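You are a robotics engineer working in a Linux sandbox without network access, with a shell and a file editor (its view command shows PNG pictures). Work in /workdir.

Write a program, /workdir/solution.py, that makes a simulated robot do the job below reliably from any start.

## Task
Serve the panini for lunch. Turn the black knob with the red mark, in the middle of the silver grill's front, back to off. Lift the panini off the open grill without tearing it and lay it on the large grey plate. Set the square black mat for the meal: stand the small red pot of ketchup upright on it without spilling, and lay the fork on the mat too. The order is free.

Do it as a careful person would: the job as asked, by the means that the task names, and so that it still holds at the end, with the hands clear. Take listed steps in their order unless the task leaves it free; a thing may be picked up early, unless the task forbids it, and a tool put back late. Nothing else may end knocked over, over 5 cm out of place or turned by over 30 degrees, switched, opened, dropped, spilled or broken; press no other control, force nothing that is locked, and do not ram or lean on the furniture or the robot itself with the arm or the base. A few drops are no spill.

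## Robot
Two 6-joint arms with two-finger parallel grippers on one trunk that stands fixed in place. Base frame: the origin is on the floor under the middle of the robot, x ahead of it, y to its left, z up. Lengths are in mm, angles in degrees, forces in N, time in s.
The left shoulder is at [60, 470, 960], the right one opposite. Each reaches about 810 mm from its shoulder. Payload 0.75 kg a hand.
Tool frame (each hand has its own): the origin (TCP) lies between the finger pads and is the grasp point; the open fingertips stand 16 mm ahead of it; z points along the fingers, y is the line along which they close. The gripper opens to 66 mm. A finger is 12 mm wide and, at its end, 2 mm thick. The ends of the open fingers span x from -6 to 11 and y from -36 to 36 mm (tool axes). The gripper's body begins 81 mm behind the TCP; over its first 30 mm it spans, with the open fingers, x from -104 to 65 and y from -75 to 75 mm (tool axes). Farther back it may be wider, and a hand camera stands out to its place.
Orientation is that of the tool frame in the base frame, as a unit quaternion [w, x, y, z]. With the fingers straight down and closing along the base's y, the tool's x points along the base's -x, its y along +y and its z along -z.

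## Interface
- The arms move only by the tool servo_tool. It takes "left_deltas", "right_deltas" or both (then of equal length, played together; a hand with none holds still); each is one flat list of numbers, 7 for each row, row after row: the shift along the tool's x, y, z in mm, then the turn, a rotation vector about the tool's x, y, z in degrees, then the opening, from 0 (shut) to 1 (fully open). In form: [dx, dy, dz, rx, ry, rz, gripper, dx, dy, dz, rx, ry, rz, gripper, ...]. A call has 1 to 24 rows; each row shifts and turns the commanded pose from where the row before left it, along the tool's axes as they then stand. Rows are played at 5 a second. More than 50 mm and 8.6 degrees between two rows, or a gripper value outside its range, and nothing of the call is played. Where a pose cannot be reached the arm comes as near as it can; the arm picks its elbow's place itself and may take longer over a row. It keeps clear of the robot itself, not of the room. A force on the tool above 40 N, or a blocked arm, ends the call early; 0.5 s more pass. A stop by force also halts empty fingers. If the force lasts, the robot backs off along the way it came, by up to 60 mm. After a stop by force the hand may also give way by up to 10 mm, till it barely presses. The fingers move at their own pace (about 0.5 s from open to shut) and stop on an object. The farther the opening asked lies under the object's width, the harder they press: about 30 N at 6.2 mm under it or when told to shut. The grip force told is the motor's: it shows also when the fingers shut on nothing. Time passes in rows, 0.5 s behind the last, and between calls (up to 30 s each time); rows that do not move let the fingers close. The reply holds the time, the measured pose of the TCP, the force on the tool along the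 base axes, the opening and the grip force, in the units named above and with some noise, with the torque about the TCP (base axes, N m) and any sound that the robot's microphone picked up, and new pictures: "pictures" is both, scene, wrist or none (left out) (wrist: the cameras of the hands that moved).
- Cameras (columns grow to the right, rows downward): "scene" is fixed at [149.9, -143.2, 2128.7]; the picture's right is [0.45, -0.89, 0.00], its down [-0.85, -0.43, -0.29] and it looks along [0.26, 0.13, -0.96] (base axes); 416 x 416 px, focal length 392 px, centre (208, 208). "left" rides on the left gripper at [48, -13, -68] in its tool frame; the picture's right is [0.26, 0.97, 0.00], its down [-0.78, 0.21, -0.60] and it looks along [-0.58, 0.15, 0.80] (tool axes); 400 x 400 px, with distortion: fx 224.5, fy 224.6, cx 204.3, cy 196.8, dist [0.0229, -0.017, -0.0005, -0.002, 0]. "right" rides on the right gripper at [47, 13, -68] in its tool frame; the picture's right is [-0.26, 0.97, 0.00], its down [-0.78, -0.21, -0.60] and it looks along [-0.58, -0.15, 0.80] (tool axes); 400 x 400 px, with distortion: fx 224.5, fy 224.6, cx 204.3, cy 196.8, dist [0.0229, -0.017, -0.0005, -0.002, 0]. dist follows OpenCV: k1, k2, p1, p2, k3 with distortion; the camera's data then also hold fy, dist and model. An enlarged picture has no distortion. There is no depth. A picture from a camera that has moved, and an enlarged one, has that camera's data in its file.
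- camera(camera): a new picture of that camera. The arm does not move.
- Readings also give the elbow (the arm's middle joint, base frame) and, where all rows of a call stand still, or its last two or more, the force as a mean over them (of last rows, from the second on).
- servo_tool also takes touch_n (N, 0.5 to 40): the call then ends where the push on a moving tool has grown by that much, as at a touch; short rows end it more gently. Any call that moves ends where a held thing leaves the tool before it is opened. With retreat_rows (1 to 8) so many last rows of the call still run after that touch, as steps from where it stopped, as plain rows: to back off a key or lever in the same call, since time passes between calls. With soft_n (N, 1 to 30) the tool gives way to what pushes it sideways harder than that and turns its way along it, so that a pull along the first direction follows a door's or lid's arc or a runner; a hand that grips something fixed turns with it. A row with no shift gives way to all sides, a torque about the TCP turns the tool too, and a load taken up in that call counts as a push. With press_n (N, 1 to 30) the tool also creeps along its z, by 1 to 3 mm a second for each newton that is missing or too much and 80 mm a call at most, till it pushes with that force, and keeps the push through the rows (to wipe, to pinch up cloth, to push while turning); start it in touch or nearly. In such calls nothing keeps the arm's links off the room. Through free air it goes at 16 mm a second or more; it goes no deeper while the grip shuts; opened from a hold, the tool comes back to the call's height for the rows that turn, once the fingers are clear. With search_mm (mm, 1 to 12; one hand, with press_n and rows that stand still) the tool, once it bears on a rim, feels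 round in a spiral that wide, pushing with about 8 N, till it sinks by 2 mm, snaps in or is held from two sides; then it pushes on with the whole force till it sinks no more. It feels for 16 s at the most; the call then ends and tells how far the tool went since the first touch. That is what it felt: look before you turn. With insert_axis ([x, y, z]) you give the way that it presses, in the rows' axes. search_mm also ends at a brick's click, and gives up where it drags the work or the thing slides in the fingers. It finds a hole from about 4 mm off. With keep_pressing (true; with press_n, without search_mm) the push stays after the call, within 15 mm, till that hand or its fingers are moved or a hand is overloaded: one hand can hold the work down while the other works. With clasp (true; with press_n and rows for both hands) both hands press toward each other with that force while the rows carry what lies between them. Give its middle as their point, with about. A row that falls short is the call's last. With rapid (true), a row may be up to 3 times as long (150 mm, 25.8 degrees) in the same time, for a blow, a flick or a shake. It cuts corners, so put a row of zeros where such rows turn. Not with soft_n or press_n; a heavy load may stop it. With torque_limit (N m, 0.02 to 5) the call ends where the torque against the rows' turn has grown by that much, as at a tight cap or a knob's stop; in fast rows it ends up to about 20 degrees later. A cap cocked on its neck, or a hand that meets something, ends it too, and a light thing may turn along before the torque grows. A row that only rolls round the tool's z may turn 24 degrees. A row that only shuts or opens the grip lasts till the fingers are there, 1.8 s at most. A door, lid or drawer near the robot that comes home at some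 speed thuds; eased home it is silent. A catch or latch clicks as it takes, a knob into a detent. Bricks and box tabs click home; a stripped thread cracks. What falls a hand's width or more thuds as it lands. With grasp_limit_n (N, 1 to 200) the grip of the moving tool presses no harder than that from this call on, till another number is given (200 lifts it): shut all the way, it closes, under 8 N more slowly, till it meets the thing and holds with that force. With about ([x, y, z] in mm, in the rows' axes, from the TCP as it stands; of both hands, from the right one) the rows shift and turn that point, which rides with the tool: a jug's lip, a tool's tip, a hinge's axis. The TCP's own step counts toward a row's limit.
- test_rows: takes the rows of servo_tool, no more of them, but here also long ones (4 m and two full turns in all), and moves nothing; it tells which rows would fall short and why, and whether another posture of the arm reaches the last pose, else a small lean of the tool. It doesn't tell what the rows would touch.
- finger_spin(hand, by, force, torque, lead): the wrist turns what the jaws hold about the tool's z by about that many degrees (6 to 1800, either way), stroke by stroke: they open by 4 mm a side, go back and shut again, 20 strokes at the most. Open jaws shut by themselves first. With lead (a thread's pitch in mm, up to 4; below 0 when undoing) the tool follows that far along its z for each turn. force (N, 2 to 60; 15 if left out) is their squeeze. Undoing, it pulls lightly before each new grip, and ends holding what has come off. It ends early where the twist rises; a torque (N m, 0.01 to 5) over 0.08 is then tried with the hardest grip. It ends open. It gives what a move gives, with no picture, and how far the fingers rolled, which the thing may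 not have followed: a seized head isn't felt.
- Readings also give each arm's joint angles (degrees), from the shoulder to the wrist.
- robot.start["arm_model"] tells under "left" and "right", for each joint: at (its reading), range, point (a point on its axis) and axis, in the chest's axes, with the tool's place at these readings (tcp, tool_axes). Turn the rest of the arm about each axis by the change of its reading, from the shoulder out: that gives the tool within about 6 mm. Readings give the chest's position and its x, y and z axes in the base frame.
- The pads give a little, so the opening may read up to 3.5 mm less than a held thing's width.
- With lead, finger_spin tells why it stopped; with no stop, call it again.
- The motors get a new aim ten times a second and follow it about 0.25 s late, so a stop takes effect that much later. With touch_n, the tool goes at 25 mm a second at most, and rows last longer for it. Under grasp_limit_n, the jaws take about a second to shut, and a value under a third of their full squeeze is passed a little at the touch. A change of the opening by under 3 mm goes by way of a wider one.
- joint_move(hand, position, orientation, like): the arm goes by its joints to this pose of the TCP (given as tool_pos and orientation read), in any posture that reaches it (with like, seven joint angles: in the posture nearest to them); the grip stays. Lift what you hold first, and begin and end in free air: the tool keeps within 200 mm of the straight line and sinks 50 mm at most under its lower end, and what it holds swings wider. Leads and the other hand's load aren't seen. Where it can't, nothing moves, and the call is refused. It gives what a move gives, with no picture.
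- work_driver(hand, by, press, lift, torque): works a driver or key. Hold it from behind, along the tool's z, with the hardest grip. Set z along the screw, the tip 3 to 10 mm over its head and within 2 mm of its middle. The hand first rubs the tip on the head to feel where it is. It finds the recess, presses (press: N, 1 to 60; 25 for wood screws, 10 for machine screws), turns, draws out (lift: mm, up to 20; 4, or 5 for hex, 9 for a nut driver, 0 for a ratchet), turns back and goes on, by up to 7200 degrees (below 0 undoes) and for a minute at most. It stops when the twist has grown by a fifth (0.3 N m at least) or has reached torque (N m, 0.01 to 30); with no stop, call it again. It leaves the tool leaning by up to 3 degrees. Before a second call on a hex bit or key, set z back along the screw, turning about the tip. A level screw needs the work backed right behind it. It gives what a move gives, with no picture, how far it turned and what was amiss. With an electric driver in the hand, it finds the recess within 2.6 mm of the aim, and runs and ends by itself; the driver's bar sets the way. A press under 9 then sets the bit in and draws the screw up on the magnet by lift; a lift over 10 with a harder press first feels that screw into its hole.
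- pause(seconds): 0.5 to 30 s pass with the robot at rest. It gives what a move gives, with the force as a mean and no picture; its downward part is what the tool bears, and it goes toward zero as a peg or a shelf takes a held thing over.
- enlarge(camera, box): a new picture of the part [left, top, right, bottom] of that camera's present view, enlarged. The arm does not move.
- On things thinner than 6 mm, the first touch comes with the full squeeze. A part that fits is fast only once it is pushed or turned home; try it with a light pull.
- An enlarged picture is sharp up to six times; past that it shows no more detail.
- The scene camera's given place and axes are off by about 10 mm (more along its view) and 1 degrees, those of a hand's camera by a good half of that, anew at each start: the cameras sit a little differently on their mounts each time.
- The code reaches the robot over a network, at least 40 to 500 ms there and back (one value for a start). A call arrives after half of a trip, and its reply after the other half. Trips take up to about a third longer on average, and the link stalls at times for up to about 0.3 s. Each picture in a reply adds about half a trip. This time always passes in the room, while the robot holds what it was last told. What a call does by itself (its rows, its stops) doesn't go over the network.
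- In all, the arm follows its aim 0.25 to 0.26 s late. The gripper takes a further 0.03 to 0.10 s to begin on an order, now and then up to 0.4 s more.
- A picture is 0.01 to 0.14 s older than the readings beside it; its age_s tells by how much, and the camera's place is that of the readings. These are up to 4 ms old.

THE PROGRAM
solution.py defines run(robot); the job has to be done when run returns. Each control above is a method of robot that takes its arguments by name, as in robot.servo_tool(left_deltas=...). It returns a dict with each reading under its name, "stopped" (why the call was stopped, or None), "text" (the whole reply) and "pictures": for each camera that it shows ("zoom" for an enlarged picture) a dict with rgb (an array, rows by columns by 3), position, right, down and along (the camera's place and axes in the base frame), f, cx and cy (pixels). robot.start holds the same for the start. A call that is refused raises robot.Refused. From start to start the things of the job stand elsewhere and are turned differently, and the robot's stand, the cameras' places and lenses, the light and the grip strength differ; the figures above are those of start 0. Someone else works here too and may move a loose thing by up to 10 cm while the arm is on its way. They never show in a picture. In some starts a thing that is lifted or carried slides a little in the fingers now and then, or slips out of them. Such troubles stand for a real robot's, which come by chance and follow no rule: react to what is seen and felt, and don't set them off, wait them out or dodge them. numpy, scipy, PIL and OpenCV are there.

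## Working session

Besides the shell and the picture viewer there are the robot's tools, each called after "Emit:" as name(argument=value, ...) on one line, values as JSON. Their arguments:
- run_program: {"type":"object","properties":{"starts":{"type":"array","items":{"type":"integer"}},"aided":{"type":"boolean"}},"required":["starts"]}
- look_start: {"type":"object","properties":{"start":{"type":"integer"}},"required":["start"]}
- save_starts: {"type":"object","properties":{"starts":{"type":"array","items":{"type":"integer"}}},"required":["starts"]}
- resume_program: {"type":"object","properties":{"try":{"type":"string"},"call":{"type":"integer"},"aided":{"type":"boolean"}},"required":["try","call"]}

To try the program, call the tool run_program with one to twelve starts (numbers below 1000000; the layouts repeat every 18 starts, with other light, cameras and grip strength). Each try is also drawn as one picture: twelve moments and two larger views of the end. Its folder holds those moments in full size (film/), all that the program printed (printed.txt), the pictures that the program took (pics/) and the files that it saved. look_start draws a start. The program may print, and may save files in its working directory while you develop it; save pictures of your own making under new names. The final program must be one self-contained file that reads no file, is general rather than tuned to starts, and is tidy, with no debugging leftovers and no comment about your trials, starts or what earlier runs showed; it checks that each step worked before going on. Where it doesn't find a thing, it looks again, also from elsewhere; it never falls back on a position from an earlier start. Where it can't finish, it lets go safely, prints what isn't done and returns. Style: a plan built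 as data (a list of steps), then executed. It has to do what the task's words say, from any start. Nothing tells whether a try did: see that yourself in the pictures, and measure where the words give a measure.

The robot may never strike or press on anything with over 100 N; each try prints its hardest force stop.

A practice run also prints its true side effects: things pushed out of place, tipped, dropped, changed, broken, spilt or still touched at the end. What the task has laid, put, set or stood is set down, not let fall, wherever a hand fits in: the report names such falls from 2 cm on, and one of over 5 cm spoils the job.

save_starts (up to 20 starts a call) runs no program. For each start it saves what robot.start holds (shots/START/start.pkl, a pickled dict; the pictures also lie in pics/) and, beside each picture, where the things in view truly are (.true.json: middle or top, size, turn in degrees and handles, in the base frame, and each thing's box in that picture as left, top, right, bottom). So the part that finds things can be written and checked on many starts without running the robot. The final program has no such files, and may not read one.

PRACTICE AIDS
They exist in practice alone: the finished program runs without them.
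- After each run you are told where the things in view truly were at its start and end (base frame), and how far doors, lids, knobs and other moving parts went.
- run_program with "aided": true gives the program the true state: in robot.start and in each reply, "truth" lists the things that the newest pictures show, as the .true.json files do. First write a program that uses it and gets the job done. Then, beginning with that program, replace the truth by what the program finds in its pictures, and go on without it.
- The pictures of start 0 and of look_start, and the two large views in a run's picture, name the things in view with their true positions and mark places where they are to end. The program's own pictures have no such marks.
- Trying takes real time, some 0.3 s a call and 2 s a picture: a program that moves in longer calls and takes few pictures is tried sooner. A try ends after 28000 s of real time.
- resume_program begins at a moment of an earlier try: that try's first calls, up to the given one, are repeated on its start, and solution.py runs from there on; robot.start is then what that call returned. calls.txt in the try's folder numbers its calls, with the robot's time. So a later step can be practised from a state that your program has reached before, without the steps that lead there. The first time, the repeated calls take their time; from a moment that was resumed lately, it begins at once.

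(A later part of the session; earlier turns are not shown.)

```bash
cd /workdir && wc -l src/*.py && cat src/p1_geo.py src/p2_view.py
```

```text
   95 src/p1_geo.py
  104 src/p2_view.py
  165 src/p3_find.py
   72 src/p4_shapes.py
  203 src/p5_arm.py
  142 src/p6_kitchen.py
  145 src/p7_grill.py
  156 src/p8_mat.py
   55 src/p9_plan.py
 1137 total
"""Serves the panini: grill off, panini on the plate, ketchup pot and fork on the mat.

Lengths are in mm and angles in degrees, in the base frame. The scene camera finds the things;
the hand cameras measure them closely and, in doing so, the offsets of the arms' joints.
"""
import functools
import itertools
from dataclasses import dataclass, field
from typing import Callable

import cv2
import numpy as np
from scipy import linalg, ndimage, optimize, signal
from scipy.spatial.transform import Rotation

UP = np.array([0.0, 0.0, 1.0])
COUNTER = 910.0


class Trouble(Exception):
    """A step did not go as planned; it may be tried again."""


# ---------------------------------------------------------------- geometry

def turn(vector):
    return cv2.Rodrigues(np.radians(np.asarray(vector, float)))[0]


def turn_vector(matrix):
    return Rotation.from_matrix(matrix).as_rotvec(degrees=True)


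def wrap(angle, period=360.0):
    return (angle + period / 2) % period - period / 2


def heading(yaw):
    yaw = np.radians(yaw)
    return np.stack([np.cos(yaw), np.sin(yaw), np.zeros_like(yaw)], -1)


def bearing(vector):
    return np.degrees(np.arctan2(vector[..., 1], vector[..., 0]))


def flat_distance(a, b):
    return np.linalg.norm(np.asarray(a)[..., :2] - np.asarray(b)[..., :2], axis=-1)


def attitude(yaw, pitch, roll=0.0):
    """Tool axes; pitch is below the horizontal, and at roll 0 the camera is underneath."""
    return turn([0, 0, yaw]) @ turn([0, 90 + pitch, 0]) @ turn([0, 0, roll])


def axes_of(pose):
    """A thing's pose is x, y, z, yaw and two small tilts about the base's x and y."""
    return turn([pose[4], pose[5], 0]) @ turn([0, 0, pose[3]])


def placed(points, pose):
    return np.asarray(points) @ axes_of(pose).T + pose[:3]


def relative(points, pose):
    return (np.asarray(points)[..., :3] - pose[:3]) @ axes_of(pose)


UPPER_ARM, FOREARM, HAND, ELBOW_SKEW = 305.9, 300.0, 199.7, 11.3
JOINT_RANGE = np.array([[-175, 175], [-104, 70], [2, 178], [-175, 175], [-105, 126], [-175, 175]])


def forward(shoulder, joints):
    """Place and axes of the tool."""
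    base = turn([0, 0, joints[0]])
    upper = base @ turn([0, joints[1] + ELBOW_SKEW, 0])
    fore = base @ turn([0, joints[1] + joints[2], 0])
    axes = fore @ turn([0, 0, joints[3]]) @ turn([0, joints[4], 0]) @ turn([0, 0, joints[5]])
    return shoulder + UPPER_ARM * upper[:, 2] + FOREARM * fore[:, 2] + HAND * axes[:, 2], axes


def inverse(shoulder, place, axes, near):
    """The joints nearest to those given that put the tool there, or as far out as the arm goes."""
    wrist = place - HAND * axes[:, 2] - shoulder
    span = min(np.linalg.norm(wrist), UPPER_ARM + FOREARM - 1)
    bend = np.arccos((span**2 - UPPER_ARM**2 - FOREARM**2) / (2 * UPPER_ARM * FOREARM))
    rise = np.arccos((span**2 + UPPER_ARM**2 - FOREARM**2) / (2 * UPPER_ARM * span))
    lean = np.arctan2(np.hypot(wrist[0], wrist[1]), wrist[2]) - rise
    arm = [bearing(wrist), np.degrees(lean) - ELBOW_SKEW, np.degrees(bend) + ELBOW_SKEW]
    rest = (turn([0, 0, arm[0]]) @ turn([0, arm[1] + arm[2], 0])).T @ axes
    twist = bearing(rest[:, 2])
    flex = np.degrees(np.arccos(np.clip(rest[2, 2], -1, 1)))
    roll = np.degrees(np.arctan2(rest[2, 1], -rest[2, 0]))
    postures = [arm + [twist, flex, roll], arm + [wrap(twist + 180), -flex, wrap(roll + 180)]]
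    return min(np.array(postures), key=lambda joints: np.abs(joints - near).sum())


# ---------------------------------------------------------------- pictures

def lightness(rgb):
    return np.log(rgb.mean(2) + 25)


def redness(rgb):
    return np.log(rgb[..., 0] + 20) - np.log(rgb[..., 1] + 20)


def warmth(rgb):
    return (rgb[..., 0] - rgb[..., 2]) / 128


def paleness(rgb):
    """High on the beige counter, also in shadow, and low on grey china."""
    return 2 * np.log(rgb[..., 0] + 20) - 1.5 * np.log(rgb[..., 2] + 20)


def thinness(rgb):
    """In a top view: high on what is thin and lies on plain ground."""
    ground = np.log(cv2.medianBlur(rgb.astype(np.uint8), 31) + np.float32(40))
    apart = cv2.GaussianBlur(np.abs(np.log(rgb + 40) - ground).mean(2), (0, 0), 1.0)
    border = cv2.morphologyEx(ground, cv2.MORPH_GRADIENT, np.ones((17, 17))).max(2)
    return apart * np.clip(2 - border / 0.2, 0, 1)


def sample(image, pixels):
    pixels = pixels.astype(np.float32)
    return cv2.remap(image, pixels, None, cv2.INTER_LINEAR, borderMode=cv2.BORDER_REPLICATE)


class View:
    """A picture and where it was taken from.

    stand(offsets) gives the camera's place and axes; the six offsets are known only up to the
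    covariance doubt, and are fitted along with the thing that is seen.
    """

    def __init__(self, picture, stand, offsets, doubt):
        self.picture, self.stand, self.offsets, self.doubt = picture, stand, offsets, doubt
        self.rgb = picture["rgb"].astype(np.float32)
        self.plain = np.pad(np.ones(np.subtract(self.rgb.shape[:2], 6), np.float32), 3)

    def lens(self, points):
        """Pixels of points given in the camera's own axes."""
        picture = self.picture
        depth = np.maximum(points[..., 2], 1e-3)
        x, y = points[..., 0] / depth, points[..., 1] / depth
        if "dist" in picture:
            k1, k2, p1, p2, _ = picture["dist"]
            r2 = np.minimum(x * x + y * y, 2.5)
            gain = 1 + k1 * r2 + k2 * r2 * r2 + 2 * p1 * y + 2 * p2 * x
            x, y = x * gain + p2 * r2, y * gain + p1 * r2
        return np.stack([picture["f"] * x + picture["cx"],
                         picture.get("fy", picture["f"]) * y + picture["cy"]], -1).clip(-9e3, 9e3)

    def pixels(self, points, offsets=None):
        position, axes = self.stand(self.offsets if offsets is None else offsets)
        return self.lens((points - position) @ axes)

    def shows(self, pixels):
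        return sample(self.plain, np.atleast_3d(pixels.T).T).reshape(pixels.shape[:-1]) > 0.99

    def hide(self, pixels):
        cv2.fillConvexPoly(self.plain, cv2.convexHull(pixels.astype(np.int32)), 0)

    def pixels_per_mm(self, place):
        return self.picture["f"] / np.linalg.norm(place[:3] - self.stand(self.offsets)[0])


def scene_view(picture):
    position = np.array(picture["position"], float)
    axes = np.stack([picture["right"], picture["down"], picture["along"]], 1)
    return View(picture, lambda offsets: (position + offsets[:3], turn(offsets[3:]) @ axes),
                np.zeros(6), np.diag([3, 3, 12, 0.5, 0.5, 0.5]) ** 2)


def close_up(robot, place, half_size):
    """An enlarged part of the scene picture around a place."""
    whole = scene_view(robot.start["pictures"]["scene"])
    size = min(int(2 * half_size * whole.pixels_per_mm(place)), len(whole.rgb))
    left, top = np.clip(whole.pixels(place[:3]) - size / 2, 0, len(whole.rgb) - size).astype(int).tolist()
    return scene_view(robot.enlarge(camera="scene", box=[left, top, left + size, top + size])["pictures"]["zoom"])


def mosaic(robot, tiles=3):
    """The whole scene picture at a finer grain, put together from enlarged parts."""
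    whole = robot.camera(camera="scene")["pictures"]["scene"]
    size = len(whole["rgb"])
    fine = dict(whole, f=whole["f"] * tiles, cx=whole["cx"] * tiles, cy=whole["cy"] * tiles)
    rgb = cv2.resize(whole["rgb"], None, fx=tiles, fy=tiles)
    cuts = np.linspace(0, size, tiles + 1).round().astype(int).tolist()
    for (left, right), (top, bottom) in itertools.product(zip(cuts, cuts[1:]), repeat=2):
        part = robot.enlarge(camera="scene", box=[left, top, right, bottom])["pictures"]["zoom"]
        gain = fine["f"] / part["f"]
        warp = np.array([[gain, 0, fine["cx"] - gain * part["cx"]],
                         [0, gain, fine["cy"] - gain * part["cy"]]])
        exposure = whole["rgb"][top:bottom, left:right].mean((0, 1)) / (part["rgb"].mean((0, 1)) + 0.1)
        tile = (part["rgb"] * exposure).clip(0, 255).astype(np.uint8)
        cv2.warpAffine(tile, warp, rgb.shape[1::-1], rgb, borderMode=cv2.BORDER_TRANSPARENT)
    return scene_view(dict(fine, rgb=rgb))
```

```bash
cd /workdir && cat src/p3_find.py src/p4_shapes.py
```

```text
# ---------------------------------------------------------------- finding a shape in a picture

@dataclass
class Edge:
    """Points along an edge of a thing, across which a measure of the picture rises by a step."""
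    points: np.ndarray
    rising: np.ndarray
    measure: Callable
    step: float
    span: float                 # how far to each side the two levels are compared in a search
    facing: np.ndarray = None   # seen only from the side to which this points


@dataclass
class Shape:
    edges: list
    cell: float                 # grain of the search
    error: float                # how true its edges are; None if they cannot be fitted
    period: float = 360.0       # it looks the same when turned by so much; 0 if it is round
    twin: float = 0.0           # and nearly the same when turned by so much

    @property
    def radius(self):
        return max(flat_distance(edge.points, [0, 0]).max() + edge.span for edge in self.edges)

    def yaws(self, middle=0.0, within=180.0):
        stride = np.degrees(1.5 * self.cell / self.radius)
        count = int(min(within, self.period / 2) / stride + 0.5)
        return middle + stride * np.arange(-count, count + 1)


def line(start, end, rising, measure, step, span, count=20):
    return Edge(np.linspace(start, end, count), np.tile(rising, (count, 1)), measure, step, span)


def outline(points, outward, measure, step, span, facing=0, overhang=0.0):
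    """A closed edge, anticlockwise from above; outward and facing are 1 for out and -1 for in."""
    along = np.roll(points, -1, 0) - np.roll(points, 1, 0)
    out = np.cross(along, UP) / np.linalg.norm(along, axis=1, keepdims=True)
    return Edge(points, outward * out, measure, step, span, facing * out - overhang * UP if facing else None)


def oval(length, width, z, count=40):
    return heading(np.linspace(0, 360, count, endpoint=False)) * [length, width, 0] + z * UP


def facing_camera(view, edge, pose):
    if edge.facing is None:
        return np.ones(len(edge.points), bool)
    sight = view.stand(view.offsets)[0] - placed(edge.points, pose)
    return (sight * (edge.facing @ axes_of(pose).T)).sum(1) > 0


def search(view, shape, around, reach, yaws):
    """The poses within reach of one at which the picture has the shape's contrasts, best first."""
    inner = np.ceil(np.broadcast_to(reach, 2) / shape.cell).astype(int)
    rim = int(shape.radius / shape.cell) + 2
    xs, ys = (around[i] + shape.cell * np.arange(-inner[i] - rim, inner[i] + rim + 1) for i in (0, 1))
    grid = np.stack(np.broadcast_arrays(xs[:, None], ys, around[2]), -1)
    rgb = cv2.GaussianBlur(view.rgb, (0, 0), max(0.3, 0.3 * shape.cell * view.pixels_per_mm(around)))

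    @functools.lru_cache(None)
    def top_view(measure, level):
        pixels = view.pixels(grid + level * shape.cell * UP)
        return np.where(view.shows(pixels), measure(sample(rgb, pixels)), np.nan).astype(np.float32)

    def window(measure, cells):
        x, y, level = cells
        return top_view(measure, level)[rim + x:, rim + y:][:2 * inner[0] + 1, :2 * inner[1] + 1]

    best = np.full(2 * inner + 1, -1.0)
    best_yaw = np.zeros_like(best)
    for yaw in yaws:
        total, count = np.zeros(best.shape, np.float32), 0
        for edge in shape.edges:
            seen = facing_camera(view, edge, np.r_[around[:3], yaw, 0, 0])
            sides = [(edge.points + span * edge.rising)[seen] @ turn([0, 0, yaw]).T / shape.cell
                     for span in (edge.span, -edge.span)]
            for high, low in zip(*np.round(sides).astype(int).tolist()):
                rise = cv2.patchNaNs(window(edge.measure, high) - window(edge.measure, low), 0)
                total += np.clip(rise * (1 / edge.step), -1, 1)
                count += 1
        best_yaw[total > best * count] = yaw
        best = np.maximum(best, total / max(count, 1))
    peaks = np.argwhere(best == ndimage.maximum_filter(best, rim))
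    return sorted(((best[i, j], np.r_[grid[rim + i, rim + j], best_yaw[i, j], 0, 0]) for i, j in peaks),
                  key=lambda peak: -peak[0])


def trace(view, edge, image, pose, offsets, reach):
    """Where an edge really runs near its points: the points, their pixels, normals, and how many were looked for."""
    points, axes = placed(edge.points, pose), axes_of(pose)
    pixels = view.pixels(points, offsets)
    along = np.gradient(pixels, axis=0)
    along /= np.linalg.norm(along, axis=1, keepdims=True) + 1e-9
    normal = along[:, ::-1] * [1, -1]
    normal *= np.sign(((view.pixels(points + edge.rising @ axes.T, offsets) - pixels) * normal).sum(1))[:, None]
    ticks = np.arange(-reach - 2, reach + 2.1, 0.5)
    across = pixels[:, None] + ticks[:, None] * normal[:, None]
    profile = np.mean([sample(image, across + side * along[:, None]) for side in (-1, 0, 1)], 0)
    slope = 2 * ndimage.gaussian_filter1d(profile, 1.5, axis=1, order=1)
    peak = (np.minimum(slope, edge.step) + 0.1 * slope) * np.exp(-0.5 * (ticks / reach) ** 2)
    peak[slope < ndimage.maximum_filter1d(slope, 3, axis=1)] = 0
    rows, at = np.arange(len(pixels)), peak[:, 2:-2].argmax(1) + 2
    before, top, after = (slope[rows, at + side] for side in (-1, 0, 1))
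    shift = ticks[at] + 0.25 * np.clip((before - after) / np.minimum(before - 2 * top + after, -1e-9), -1, 1)
    sought = view.shows(across[:, [0, len(ticks) // 2, -1]]).all(1) & facing_camera(view, edge, pose)
    found = sought & (peak[rows, at] > 0) & (top > 0.12 * edge.step)
    return edge.points[found], (pixels + shift[:, None] * normal)[found], normal[found], sought.sum()


@dataclass
class Sighting:
    pose: np.ndarray
    support: float              # the share of the shape's edges that the picture bears out
    offsets: np.ndarray
    doubt: np.ndarray


def fit(view, shape, pose, spread):
    """Fits a pose, known up to spread, and the camera's offsets to the edges in the picture."""
    prior = np.r_[pose, view.offsets]
    root = linalg.block_diag(np.diag(spread), np.linalg.cholesky(view.doubt))
    images = {measure: measure(view.rgb) for measure in {edge.measure for edge in shape.edges}}
    scale = view.pixels_per_mm(pose)
    noise = np.hypot(0.5, shape.error * scale)
    widest = 2 + 1.5 * shape.cell * scale
    change = np.zeros(12)
    for reach in np.geomspace(max(widest, 3 * noise), 3 * noise, 5):
        state = prior + root @ change
        traces = [trace(view, edge, images[edge.measure], state[:6], state[6:], reach) for edge in shape.edges]
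        points, pixels, normals = (np.vstack([part[i] for part in traces]) for i in range(3))
        if len(points) < 12:
            return Sighting(pose, 0.0, view.offsets, view.doubt)

        def misses(state):
            return ((view.pixels(placed(points, state[:6]), state[6:]) - pixels) * normals).sum(1)

        miss = misses(state)
        slopes = np.stack([misses(state + 1e-3 * column) - miss for column in root.T], 1) / 1e-3
        step = np.zeros(12)
        for _ in range(8):
            weights = 40 / len(points) / noise**2 / (1 + ((miss + slopes @ step) * 3 / reach) ** 2)
            information = slopes.T @ (slopes * weights[:, None]) + np.eye(12)
            step = -np.linalg.solve(information, slopes.T @ (weights * miss) + change)
        change += step
    state = prior + root @ change
    sought = max(sum(part[3] for part in traces), 0.4 * sum(len(edge.points) for edge in shape.edges))
    support = (np.abs(misses(state)) < 2 * noise).sum() / sought
    return Sighting(state[:6], support, state[6:], (root @ np.linalg.solve(information, root.T))[6:, 6:])


def recognise(view, shape, around, reach, within=180.0, yaw_spread=10.0):
    """The best sighting of a shape within reach of a pose, and turned from it by at most so much."""
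    peaks = search(view, shape, around, reach, shape.yaws(around[3], within))
    best_score, best_pose = peaks[0]
    if shape.error is None or best_score < 0.2:
        return Sighting(best_pose, best_score, view.offsets, view.doubt)
    spread = [30, 30, 1, yaw_spread if shape.period else 0, 0.3, 0.3]
    twins = {0.0, shape.twin if within > 90 else 0.0}
    rated = [(score, fit(view, shape, pose + [0, 0, 0, twin, 0, 0], spread))
             for score, pose in peaks[:3] if score > 0.75 * best_score for twin in twins]
    return max(rated, key=lambda pair: pair[0] + pair[1].support)[1]


# ---------------------------------------------------------------- what the things look like

FULL_OPENING = 66.0
FINGER_HULL = np.array([[10, -1, 18], [-5, -1, 18], [10, 4, 18], [22, 24, -39], [30, 30, -45], [0, 40, -60],
                        [-18, -1, -54]])


def finger_edges(side):
    y = FULL_OPENING / 2 + 0.85
    runs = [([8.2, y + 0.7, 14], [13.6, y + 9.4, -10], [0, 1, 1]), ([6.2, y, 16], [-1.2, y, 16], [0, -1, 0]),
            ([-3.1, y, 14], [-8.9, y, -18], [0, -1, 0])]
    return [line(*(np.array(run) * [1, side, 1]), lightness, 0.3, 1.2, 10) for run in runs]


FINGERS = Shape(finger_edges(-1) + finger_edges(1), cell=1.0, error=0.1)


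def rectangle(length, width, z, corner, *contrast):
    """The four sides of a dark rectangle with these half sizes."""
    edges = []
    for yaw, (out, half) in zip((0, 90, 180, 270), [(length, width), (width, length)] * 2):
        ends = np.array([[out, corner - half, z], [out, half - corner, z]]) @ turn([0, 0, yaw]).T
        edges.append(line(*ends, heading(yaw), lightness, *contrast, count=16))
    return edges


PANEL_AXES = turn([0, 10, 0]) @ [[0, 0, -1], [1, 0, 0], [0, 1, 0]]     # left, up and out of the grill's front
KNOB = np.array([-122.0, 1.0, -48.3])                                   # from the middle of the grill plate


def on_panel(edge):
    edge.points, edge.rising = KNOB + edge.points @ PANEL_AXES.T, edge.rising @ PANEL_AXES.T
    return edge


GRILL_PLATE = rectangle(119.5, 159, -4, 40, 0.3, 7)
PANEL = [on_panel(edge) for edge in (
    outline(oval(19.5, 19.5, 3.1, 30), 1, lightness, 0.4, 4),
    outline(oval(19.3, 19.3, 3.1, 30) + [-72, -1.3, 0], 1, lightness, 0.4, 4),
    outline(oval(19.0, 19.0, 2.6, 30) + [71, 0, 0], -1, lightness, 0.3, 3),
    line([-110, 37.8, 3.1], [110, 37.8, 3.1], [0, -1, 0], lightness, 0.4, 4),
    line([-100, -37.8, -1.8], [100, -37.8, -1.8], [0, 1, 0], lightness, 0.2, 3, count=10))]

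GRILL = Shape(GRILL_PLATE, cell=6, error=2.0, period=180)
GRILL_FRONT = Shape(PANEL, cell=2, error=0.3)
MAT = Shape(rectangle(150, 145, -2, 15, 0.4, 10), cell=8, error=1.2, period=180, twin=90)
PLATE = Shape([outline(oval(135.5, 135.5, 17, 60), 1, paleness, 0.15, 7)], cell=5, error=1.5, period=0)
POT = Shape([outline(oval(42.6, 42.6, 46.3), 1, redness, 0.3, 2.5),
             outline(oval(38, 38, 19), -1, redness, 0.6, 4, facing=-1),
             outline(oval(42, 42, 1.3), -1, redness, 0.6, 4, facing=1, overhang=0.2)], cell=2, error=0.8, period=0)

BREAD = np.array([[69, -9], [62, 12], [44, 29], [17, 40], [-10, 44], [-35, 41], [-55, 34], [-67, 20], [-71, 0],
                  [-66, -21], [-50, -35], [-25, -38], [0, -38], [26, -41], [50, -38], [65, -26]], float)


def slice_edge(z, facing):
    points = signal.resample(BREAD, 48)
    return outline(np.c_[points, np.full(48, z)], -1, warmth, 0.3, 5, facing)


PANINI = Shape([slice_edge(40, facing=-1), slice_edge(5, facing=1)], cell=3, error=1.5, twin=180)


def fork_edges(side):
    runs = [([-92, 13, 3], [30, 13, 12], [0, -1, 0], 13, 12), ([48, 20, 4], [92, 20, 17], [0, -1, 0], 12, 6),
            ([-104, 2, 3], [-104, 3, 3], [1, 0, 0], 12, 3), ([103, 3, 18], [103, 9, 18], [-1, 0, 0], 12, 3)]
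    return [line(*(np.array(run[:3]) * [1, side, 1]), thinness, 0.2, *run[3:]) for run in runs]


FORK = Shape(fork_edges(-1) + fork_edges(1), cell=2, error=None)
```

```bash
cd /workdir && cat src/p5_arm.py
```

```text
# ---------------------------------------------------------------- the arms

CLEAR = 1100.0      # at this height the hand passes over all that it works with


def tool_pose(place, yaw, pitch, roll=0.0):
    return np.r_[place[:3], yaw, pitch, roll]


def shifted(pose, shift):
    return np.r_[pose[:3] + shift, pose[3:]]


def backed(pose, distance):
    return shifted(pose, -distance * attitude(*pose[3:])[:, 2])


def vantage(pose, distance):
    """From where the hand's camera sees what the tool would take in this pose."""
    return shifted(pose, attitude(*pose[3:]) @ [0.2 * distance, 0, -distance])


def raised(pose, z):
    return np.r_[pose[:2], z, pose[3:]]


class Arm:
    """One arm. Its poses are x, y, z, yaw, pitch and roll of where the fingers truly are to be."""

    def __init__(self, robot, side):
        self.robot, self.side = robot, side
        self.outward = 1 if side == "left" else -1
        self.shoulder = np.add(robot.start["chest position"], robot.start["arm_model"][side]["point"][1])
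        self.offsets = np.zeros(6)
        self.doubt = self.first_doubt = self.likely_offsets()
        across = np.array([self.outward * 0.256, 0.967, 0])
        along = np.array([-0.5765, self.outward * 0.153, 0.8025])
        self.mount = self.drawn_mount = (
            np.array([46.8, -self.outward * 12.5, -67.5]),
            Rotation.from_matrix(np.stack([across, np.cross(along, across), along], 1)).as_matrix())
        self.finger_pictures = []
        self.way = np.zeros(6)
        self.grip = 1.0
        self.pose = np.array([0, 0, 0, 0, 90, 0.0])
        self.read(robot.start)
        self.lose_command()

    def likely_offsets(self):
        """Covariance of the joints' offsets, which partly cancel in the place of the tool."""
        joints = np.array([0, 20, 50, 0, 100, 0.0])
        shifts = np.stack([forward(0, joints + one)[0] - forward(0, joints)[0] for one in np.eye(6)], 1)
        return np.linalg.inv(np.diag(np.array([1.2, 1.2, 1.5, 2.5, 2.5, 2.5]) ** -2) + shifts.T @ shifts / 5**2)

    def read(self, reply):
        side = self.side
        axes = Rotation.from_quat(np.roll(reply[f"{side}_orientation"], -1)).as_matrix()
        senses = np.where([1, 0, 0, 1, 0, 1], -self.outward, 1)
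        near = np.delete(reply[f"{side}_joint angles"], 2) * senses
        self.joints = inverse(self.shoulder, np.array(reply[f"{side}_tool_pos"]), axes, near)
        self.opening = reply[f"{side}_opening"]
        self.reply = reply

    @property
    def place(self):
        return forward(self.shoulder, self.joints + self.offsets)[0]

    def command_for(self, joints):
        """What has to be commanded for these readings, given the joints' sag and friction."""
        upper, fore = np.sin(np.radians([joints[1] + ELBOW_SKEW, joints[1] + joints[2]]))
        out = (forward(0, joints)[0] * heading(joints[0])).sum()
        load = (2 * UPPER_ARM * upper + FOREARM * fore + 0.5 * out) / 1000
        sag = np.array([0, 0.08 + 1.6 * load, 0.25, 0, 0.12, 0])
        friction = np.array([0.15, 0.5 + 0.62 * abs(load), 0.5, 0.15, 0.23, 0.18])
        return forward(self.shoulder, joints - sag + self.way * friction)

    def lose_command(self):
        """After a stop the commanded pose is only guessed, till sync sets it anew."""
        self.aim = self.joints
        self.command = self.command_for(self.joints)
        self.synced = False
        self.pose = self.pose_of(*forward(self.shoulder, self.joints + self.offsets))

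    def pose_of(self, place, axes):
        """The pose with these axes whose angles lie nearest to those last aimed at."""
        angles = optimize.least_squares(
            lambda angles: np.r_[turn_vector(attitude(*angles).T @ axes), 0.1 * (angles - self.pose[3:])],
            self.pose[3:]).x
        return np.r_[place, angles]

    def sync(self):
        if not self.synced:
            place, axes = self.command
            self.read(self.robot.joint_move(hand=self.side, position=place.tolist(),
                                            orientation=np.roll(Rotation.from_matrix(axes).as_quat(), 1).tolist()))
            self.synced = True

    def joints_for(self, pose, near):
        return inverse(self.shoulder, pose[:3], attitude(*pose[3:]), near)

    def strain(self, poses):
        """0 where the arm takes a pose with ease, and 1 or more where it nears a limit."""
        yaw, pitch = poses[..., 3], np.radians(poses[..., 4:5])
        pointing = heading(yaw) * np.cos(pitch) - UP * np.sin(pitch)
        wrist = poses[..., :3] - HAND * pointing - self.shoulder
        span = np.linalg.norm(wrist, axis=-1)
        slope = np.arcsin(wrist[..., 2] / span) - np.arccos(np.minimum(span / (UPPER_ARM + FOREARM), 1))
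        forearm = heading(bearing(wrist)) * np.cos(slope)[..., None] + UP * np.sin(slope)[..., None]
        flex = np.degrees(np.arccos((forearm * pointing).sum(-1).clip(-1, 1)))
        limits = [(span - 500) / 85, (flex - 100) / 18, (25 - flex) / 15, (np.abs(yaw - bearing(wrist)) - 90) / 60]
        return np.max(limits, 0).clip(0)

    def follow(self, poses, grips, **options):
        """Plays a row, or as many as it takes, for each pose; tells why it was stopped, if it was."""
        rows = []
        place, axes = self.command
        for pose, grip in zip(poses, grips):
            aim = self.joints_for(pose, self.aim + self.offsets) - self.offsets
            self.way = np.clip(self.way + (aim - self.aim) / 0.1, -1, 1)
            self.aim = aim
            self.command = self.command_for(aim)
            shift, swing = self.command[0] - place, turn_vector(axes.T @ self.command[1])
            count = 1 + int(max(np.linalg.norm(shift) / 49, np.linalg.norm(swing) / 8.5))
            for _ in range(count):
                rows.append(np.r_[axes.T @ shift / count, swing / count, grip])
                place, axes = place + shift / count, axes @ turn(swing / count)
        self.pose, self.grip = poses[-1], grips[-1]
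        for first in range(0, len(rows), 24):
            deltas = {f"{self.side}_deltas": np.ravel(rows[first:first + 24]).tolist()}
            self.read(self.robot.servo_tool(**deltas, pictures="none", **options))
            if self.reply["stopped"]:
                self.lose_command()
                return self.reply["stopped"]
        return None

    def attempt(self, *poses, pace=30.0, grip=None, **options):
        """Goes straight from pose to pose at so many mm a row; tells why it was stopped, if it was."""
        path = [self.pose]
        for pose in poses:
            change = pose - path[-1]
            count = 1 + int(max(np.linalg.norm(change[:3]), 5 * np.linalg.norm(change[3:])) / pace)
            path += list(np.linspace(path[-1], pose, count + 1)[1:])
        grips = np.linspace(self.grip, self.grip if grip is None else grip, len(path))
        return self.follow(path[1:], grips[1:], **options)

    def move(self, *poses, **options):
        stopped = self.attempt(*poses, **options)
        if stopped:
            raise Trouble(f"the {self.side} arm was stopped: {stopped}")

    def travel(self, pose):
        """Goes to a pose with the hand open, over all that stands on the counter if it is far."""
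        far = flat_distance(pose, self.pose) > 100 or abs(pose[3] - self.pose[3]) > 30
        over = [raised(end, CLEAR) for end in (self.pose, pose) if far and end[2] < CLEAR]
        self.move(*over, pose, pace=40, grip=1.0)

    def overlook(self, place, distance):
        """Goes to where the camera sees a place from as steeply above as the arm allows."""
        poses = np.array([vantage(tool_pose(place, bearing(place[:3] - self.shoulder), pitch), distance)
                          for pitch in range(70, 39, -5)])
        self.travel(poses[self.strain(poses).clip(0.9).argmin()])

    def park(self):
        rest = np.array([200, 680 * self.outward, 1190, 50 * self.outward, 90, 0])
        if flat_distance(rest, self.pose) > 10:
            self.travel(rest)

    def set_grip(self, grip, **options):
        self.follow([self.pose] * 2, [grip] * 2, **options)

    def view(self):
        """A picture from the hand's camera, taken at rest and in free air."""
        self.sync()
        self.read(self.robot.pause(seconds=0.5))
        picture = self.robot.camera(camera=self.side)["pictures"][self.side]
        if self.opening > FULL_OPENING - 1:
            self.find_mount(picture)
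        joints, (mount_place, mount_axes) = self.joints, self.mount

        def stand(offsets):
            place, axes = forward(self.shoulder, joints + offsets)
            return place + axes @ mount_place, axes @ mount_axes

        view = View(picture, stand, self.offsets, 0.9 * self.doubt + 0.1 * self.first_doubt)
        for side in (-1, 1):
            corners = (FINGER_HULL + [0, self.opening / 2, 0]) * [1, side, 1]
            view.hide(view.lens((corners - mount_place) @ mount_axes))
        return view

    def find_mount(self, picture):
        """Finds how the camera sits from the open fingers, which stand out in the mean of its pictures."""
        if len(self.finger_pictures) >= 6:
            return
        self.finger_pictures.append(picture["rgb"])
        view = View(dict(picture, rgb=np.mean(self.finger_pictures, 0)), lambda _: self.drawn_mount,
                    np.zeros(6), np.eye(6))
        _, guess = max((search(view, FINGERS, np.r_[0, 0, z, 0, 0, 0], 16, [0])[0] for z in range(-15, 16, 3)),
                       key=lambda peak: peak[0])
        fingers = fit(view, FINGERS, guess, [5, 5, 5, 0.6, 0.6, 0.6])
        if fingers.support > 0.5:
            back = axes_of(fingers.pose).T
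            self.mount = back @ (self.drawn_mount[0] - fingers.pose[:3]), back @ self.drawn_mount[1]
```

```bash
cd /workdir && cat src/p6_kitchen.py src/p7_grill.py
```

```text
# ---------------------------------------------------------------- keeping track of the things

@dataclass(eq=False)
class Thing:
    name: str
    shape: Shape
    level: float                # height of its frame: its foot, or the surface on which things lie
    top: float                  # its height over the counter
    discs: list                 # its footprint, as x and radius of discs along its length
    pose: np.ndarray = None     # as the arm that looked at it last has measured it
    in_scene: np.ndarray = None # as the scene camera saw it last
    measured_by: Arm = None

    def footprint(self, poses):
        """Middles and radii of its discs at these poses."""
        along, radii = np.transpose(self.discs)
        return poses[..., None, :3] + along[:, None] * heading(poses[..., None, 3]), radii

    def gap(self, middles, radii):
        """How far other discs keep from it."""
        own, own_radii = self.footprint(self.pose)
        return (flat_distance(middles[..., None, :], own) - own_radii - radii[:, None]).min((-1, -2))


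MAT_HALF, GRILL_HALF = np.array([150, 145]), np.array([120, 159])
WORKTOP_MIDDLE, WORKTOP_HALF = np.array([540.0, 0.0]), np.array([290, 680])


class Kitchen:
    """The two arms and what is known of the things."""

    def __init__(self, robot):
        self.robot = robot
        self.arms = Arm(robot, "left"), Arm(robot, "right")
        self.grill = Thing("grill", GRILL, COUNTER + 94, 134, [(0, 190)])
        self.mat = Thing("mat", MAT, COUNTER + 6, 6, [(0, 150)])
        self.plate = Thing("plate", PLATE, COUNTER + 7, 25, [(0, 136)])
        self.panini = Thing("panini", PANINI, self.grill.level, 47, [(-30, 45), (30, 45)])
        self.pot = Thing("pot", POT, COUNTER, 46, [(0, 45)])
        self.fork = Thing("fork", FORK, COUNTER, 22, [(x, 13) for x in range(-85, 86, 34)])
        self.things = [self.grill, self.panini, self.mat, self.plate, self.pot, self.fork]
        self.knob_angle = None

    def nearest_arm(self, place):
        return min(self.arms, key=lambda arm: flat_distance(arm.shoulder, place))

    def level_under(self, thing, place):
        """The height at which a thing rests if the scene camera sees it at this place."""
        if thing in (self.grill, self.mat, self.plate):
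            return thing.level
        for base, half in ((self.grill, GRILL_HALF), (self.mat, MAT_HALF), (self.plate, [110, 110])):
            if base.in_scene is not None and (np.abs(relative(place, base.in_scene)[:2]) < half).all():
                return base.level
        return COUNTER

    def see_in_scene(self, thing, view, around, reach, least):
        """Looks for a thing in a scene picture; if it has moved, so does the arm's measure of it."""
        within = 45 if thing is self.grill else 180
        for level in [thing.level] + [COUNTER + 7] * (thing is self.panini):
            sighting = recognise(view, thing.shape, np.r_[around[:2], level, 0, 0, 0], reach, within)
            pose = sighting.pose
            if sighting.support > least and abs(self.level_under(thing, pose) - level) < 20:
                break
        else:
            return False
        pose = np.r_[pose[:2], self.level_under(thing, pose), pose[3], 0, 0]
        if thing.in_scene is None or thing.pose is None:
            thing.pose, thing.measured_by = pose, None
        elif flat_distance(pose, thing.in_scene) > 10:
            thing.pose = np.r_[thing.pose[:2] + pose[:2] - thing.in_scene[:2], pose[2:]]
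        thing.in_scene = pose
        return True

    def survey(self):
        """Finds all things with the scene camera, the arms out of its way."""
        for arm in self.arms:
            arm.park()
        view = mosaic(self.robot)
        for thing in self.things:
            if thing is self.grill and thing.pose is not None:
                continue
            if thing is self.mat and self.grill.in_scene is not None:
                view.hide(view.pixels(placed(oval(190, 200, 0) + [40, 0, 0], self.grill.in_scene)))
            if thing in (self.panini, self.pot, self.fork):
                thing.pose = None
            if not self.see_in_scene(thing, view, WORKTOP_MIDDLE, WORKTOP_HALF, 0.55):
                thing.pose = thing.in_scene = None

    def check_on(self, thing):
        """Follows a thing that may have been moved, while the hand is full."""
        if thing.in_scene is not None:
            view = close_up(self.robot, thing.in_scene, thing.shape.radius + 130)
            self.see_in_scene(thing, view, thing.in_scene, 120, 0.4)

    def see_from_hand(self, arm, thing, view, around, reach):
        """Looks for a thing in a hand's picture; one with true edges also sets the joints' offsets right."""
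        view.offsets, view.doubt = arm.offsets, arm.doubt * (1e-4 if thing is self.panini else 1)
        if thing is self.grill:
            sighting = recognise(view, GRILL_FRONT, around, min(reach, 70), within=6, yaw_spread=1.5)
        else:
            sighting = recognise(view, thing.shape, around, reach, 40 if thing is self.mat else 180)
        if sighting.support < 0.5:
            return False
        if thing is not self.panini:
            arm.offsets, arm.doubt = sighting.offsets, sighting.doubt
        thing.pose, thing.measured_by = np.r_[sighting.pose[:2], around[2], sighting.pose[3], 0, 0], arm
        return True

    def measure(self, arm, *things, reach=140):
        view = arm.view()
        for thing in things:
            if not self.see_from_hand(arm, thing, view, thing.pose, reach):
                raise Trouble(f"the {arm.side} hand does not see the {thing.name}")

    def hunt(self, thing):
        """Looks over the worktop with the hands' cameras for what the scene camera does not show."""
        for arm, azimuth in itertools.product(self.arms, (-50, -25, 0, 20)):
            place = arm.shoulder + 520 * heading(azimuth * arm.outward)
            around = np.r_[place[:2], thing.level, 0, 0, 0]
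            arm.overlook(around, 280)
            view = arm.view()
            found = any(self.see_from_hand(arm, thing, view, shifted(around, [x, y, 0]), 100)
                        for x, y in itertools.product((-100, 20, 140), (-120, 0, 120)))
            if found:
                return
            if azimuth > 0:
                arm.park()
        raise Trouble(f"the {thing.name} is nowhere to be seen")

    def need(self, *things):
        for thing in things:
            if thing.pose is None:
                self.hunt(thing)

    def use(self, arm):
        """Clears the other arm out of the way."""
        for other in self.arms:
            if other is not arm:
                other.park()
        return arm


# ---------------------------------------------------------------- the knob

KNOB_OUT = PANEL_AXES[:, 2]


def knob_pose(grill, angle, back=0.0):
    """The pads on the knob's bar, the hand leaning in from above, turned clockwise about the knob's axis."""
    axes = axes_of(grill) @ turn(-angle * KNOB_OUT) @ attitude(0, 48)
    yaw, tilt, roll = Rotation.from_matrix(axes).as_euler("ZYZ", degrees=True)
    place = placed(KNOB + (15 + back) * KNOB_OUT, grill) - axes @ [2.5, 0, 9]
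    return tool_pose(place, yaw, tilt - 90, roll)


def read_knob(kitchen, arm):
    """Looks at the knob from close by; its red mark tells how far it is turned clockwise from off."""
    arm.move(vantage(knob_pose(kitchen.grill.pose, 0), 55), grip=1.0)
    view = arm.view()
    if not kitchen.see_from_hand(arm, kitchen.grill, view, kitchen.grill.pose, 25):
        raise Trouble("the grill's front is not in view")
    angles = np.arange(-40.0, 130.0)
    marks = np.array([9, 11, 13])[:, None, None] * heading(angles + 90) + 20.4 * UP
    red = sample(redness(view.rgb), view.pixels(placed(KNOB + marks @ PANEL_AXES.T, kitchen.grill.pose))).mean(0)
    red -= np.median(red)
    if red.max() < 0.2:
        raise Trouble("the knob's red mark is not in view")
    kitchen.knob_angle = np.average(angles, weights=(red - red.max() / 2).clip(0))
    return kitchen.knob_angle


def knob_is_off(kitchen):
    return kitchen.knob_angle is not None and kitchen.knob_angle < 7


def turn_knob_off(kitchen):
    """In strokes, since the hand cannot swing down to the counter: first by the bar's ends, then by its faces."""
    kitchen.need(kitchen.grill)
    arm = kitchen.use(kitchen.nearest_arm(kitchen.grill.pose))
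    arm.overlook(placed([-80, 0, -20], kitchen.grill.pose), 250)
    kitchen.measure(arm, kitchen.grill)
    arm.travel(vantage(knob_pose(kitchen.grill.pose, 0), 130))
    kitchen.measure(arm, kitchen.grill, reach=40)
    read_knob(kitchen, arm)
    for _ in range(5):
        if knob_is_off(kitchen):
            break
        angle, grill = kitchen.knob_angle, kitchen.grill.pose
        first, last, gap = (angle - 90, -52, 56) if angle > 52 else (angle, -8, 34)
        arm.move(knob_pose(grill, first, back=35), grip=gap / FULL_OPENING)
        arm.move(knob_pose(grill, first), pace=10)
        arm.set_grip(0.0, grasp_limit_n=14)
        if arm.opening > 2:
            stroke = [knob_pose(grill, part) for part in np.linspace(first, last, 14)]
            arm.follow(stroke, [0.0] * len(stroke))
        arm.set_grip(min(arm.opening + 20, FULL_OPENING) / FULL_OPENING)
        arm.move(backed(arm.pose, 35), pace=15)
        read_knob(kitchen, arm)
    arm.move(backed(arm.pose, 60))


# ---------------------------------------------------------------- the panini

def look_at_panini(kitchen, arm):
    """Its place in the grill's frame, and how far its middle lies behind the grill's front edge."""
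    arm.overlook(placed([-50, -35, 0], kitchen.grill.pose), 250)
    kitchen.measure(arm, kitchen.grill, kitchen.panini)
    middle = relative(kitchen.panini.pose, kitchen.grill.pose)
    return middle, middle[0] + GRILL_HALF[0]


def draw_forward(kitchen, arm, middle, distance, depth):
    """Draws the panini toward the front edge with two fingertips, since it is wider than the jaws open."""
    start = placed(middle + [-12, 0, 56 - depth], kitchen.grill.pose)
    poses = np.array([tool_pose(start, bearing(start - arm.shoulder), pitch) for pitch in (42, 38, 35)])
    press = poses[arm.strain(poses).clip(0.9).argmin()]
    end = shifted(press, -distance * heading(kitchen.grill.pose[3]))
    arm.move(shifted(backed(press, 30), 20 * UP), grip=0.5)
    arm.move(press, pace=10)
    arm.move(end, pace=5)
    arm.move(shifted(end, 40 * UP), pace=15)


def pinch_pose(kitchen, arm, middle):
    """One finger under the end that juts out, just short of the grill's edge, and one over it."""
    grill = kitchen.grill.pose
    slant = np.clip(bearing(placed(middle, grill) - arm.shoulder) - grill[3] - 30, -30, -20)
    tip = middle - (middle[0] + GRILL_HALF[0] + 2) / np.cos(np.radians(slant)) * heading(slant)
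    return tool_pose(placed(tip - 10 * heading(slant) + 25 * UP, grill), grill[3] + slant, 10, -90)


def lay_pose(kitchen, arm, held):
    """Where the hand has the panini, whose middle lies at held from it, over the plate's middle."""
    plate = kitchen.plate.pose
    yaw = bearing(plate[:3] - arm.shoulder) - 30
    return tool_pose(plate[:3] - turn([0, 0, yaw]) @ held + 40 * UP, yaw, 35, -90)


def panini_is_served(kitchen):
    panini, plate = kitchen.panini.in_scene, kitchen.plate.in_scene
    return panini is not None and plate is not None and flat_distance(panini, plate) < 60


def serve_panini(kitchen):
    kitchen.need(kitchen.grill, kitchen.plate, kitchen.panini)
    if kitchen.panini.pose[2] < kitchen.grill.level - 20:
        raise Trouble("the panini is neither on the grill nor on the plate")
    arm = kitchen.use(kitchen.nearest_arm(kitchen.grill.pose))
    arm.overlook(kitchen.plate.pose, 260)
    kitchen.measure(arm, kitchen.plate)
    middle, behind = look_at_panini(kitchen, arm)
    for depth in (11, 11, 13, 15, 17):
        if behind < 32:
            break
        draw_forward(kitchen, arm, middle, min(behind - 20, 70), depth)
        middle, behind = look_at_panini(kitchen, arm)
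    if behind > 40:
        raise Trouble("the panini does not come to the grill's edge")

    pinch = pinch_pose(kitchen, arm, middle)
    arm.move(tool_pose(pinch[:3] + [-95, 15, 65], pinch[3], 30, -45), backed(pinch, 70))
    kitchen.measure(arm, kitchen.grill, reach=30)
    pinch = pinch_pose(kitchen, arm, middle)
    arm.move(backed(pinch, 55))
    arm.move(pinch, pace=10)
    arm.set_grip(0.0, grasp_limit_n=6)
    if arm.opening < 12:
        raise Trouble("the fingers have not got the panini")
    held = turn([0, 0, -pinch[3]]) @ (placed(middle, kitchen.grill.pose) - pinch[:3]) * [1, 1, 0]
    lifted = shifted(pinch, 45 * UP)
    arm.move(lifted, pace=10)
    kitchen.check_on(kitchen.plate)
    over = raised(lay_pose(kitchen, arm, held), lifted[2] - 30)
    arm.move(shifted(lifted, -110 * heading(kitchen.grill.pose[3])), over, pace=20)
    kitchen.check_on(kitchen.plate)
    lay = lay_pose(kitchen, arm, held)
    arm.move(shifted(lay, 55 * UP), pace=15)
    arm.move(lay, pace=8)

    gap = arm.opening + 24
    opened = shifted(lay, attitude(*lay[3:]) @ [0, 12, 0] * np.sign(attitude(*lay[3:])[2, 1]))
    arm.move(opened, pace=4, grip=min(gap / FULL_OPENING, 1.0))
    out = shifted(opened, -28 * heading(lay[3]))
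    arm.move(out, shifted(out, 14 * UP - 32 * heading(lay[3])), pace=7)
    arm.move(shifted(arm.pose, 70 * UP - 10 * heading(lay[3])), pace=20)
```

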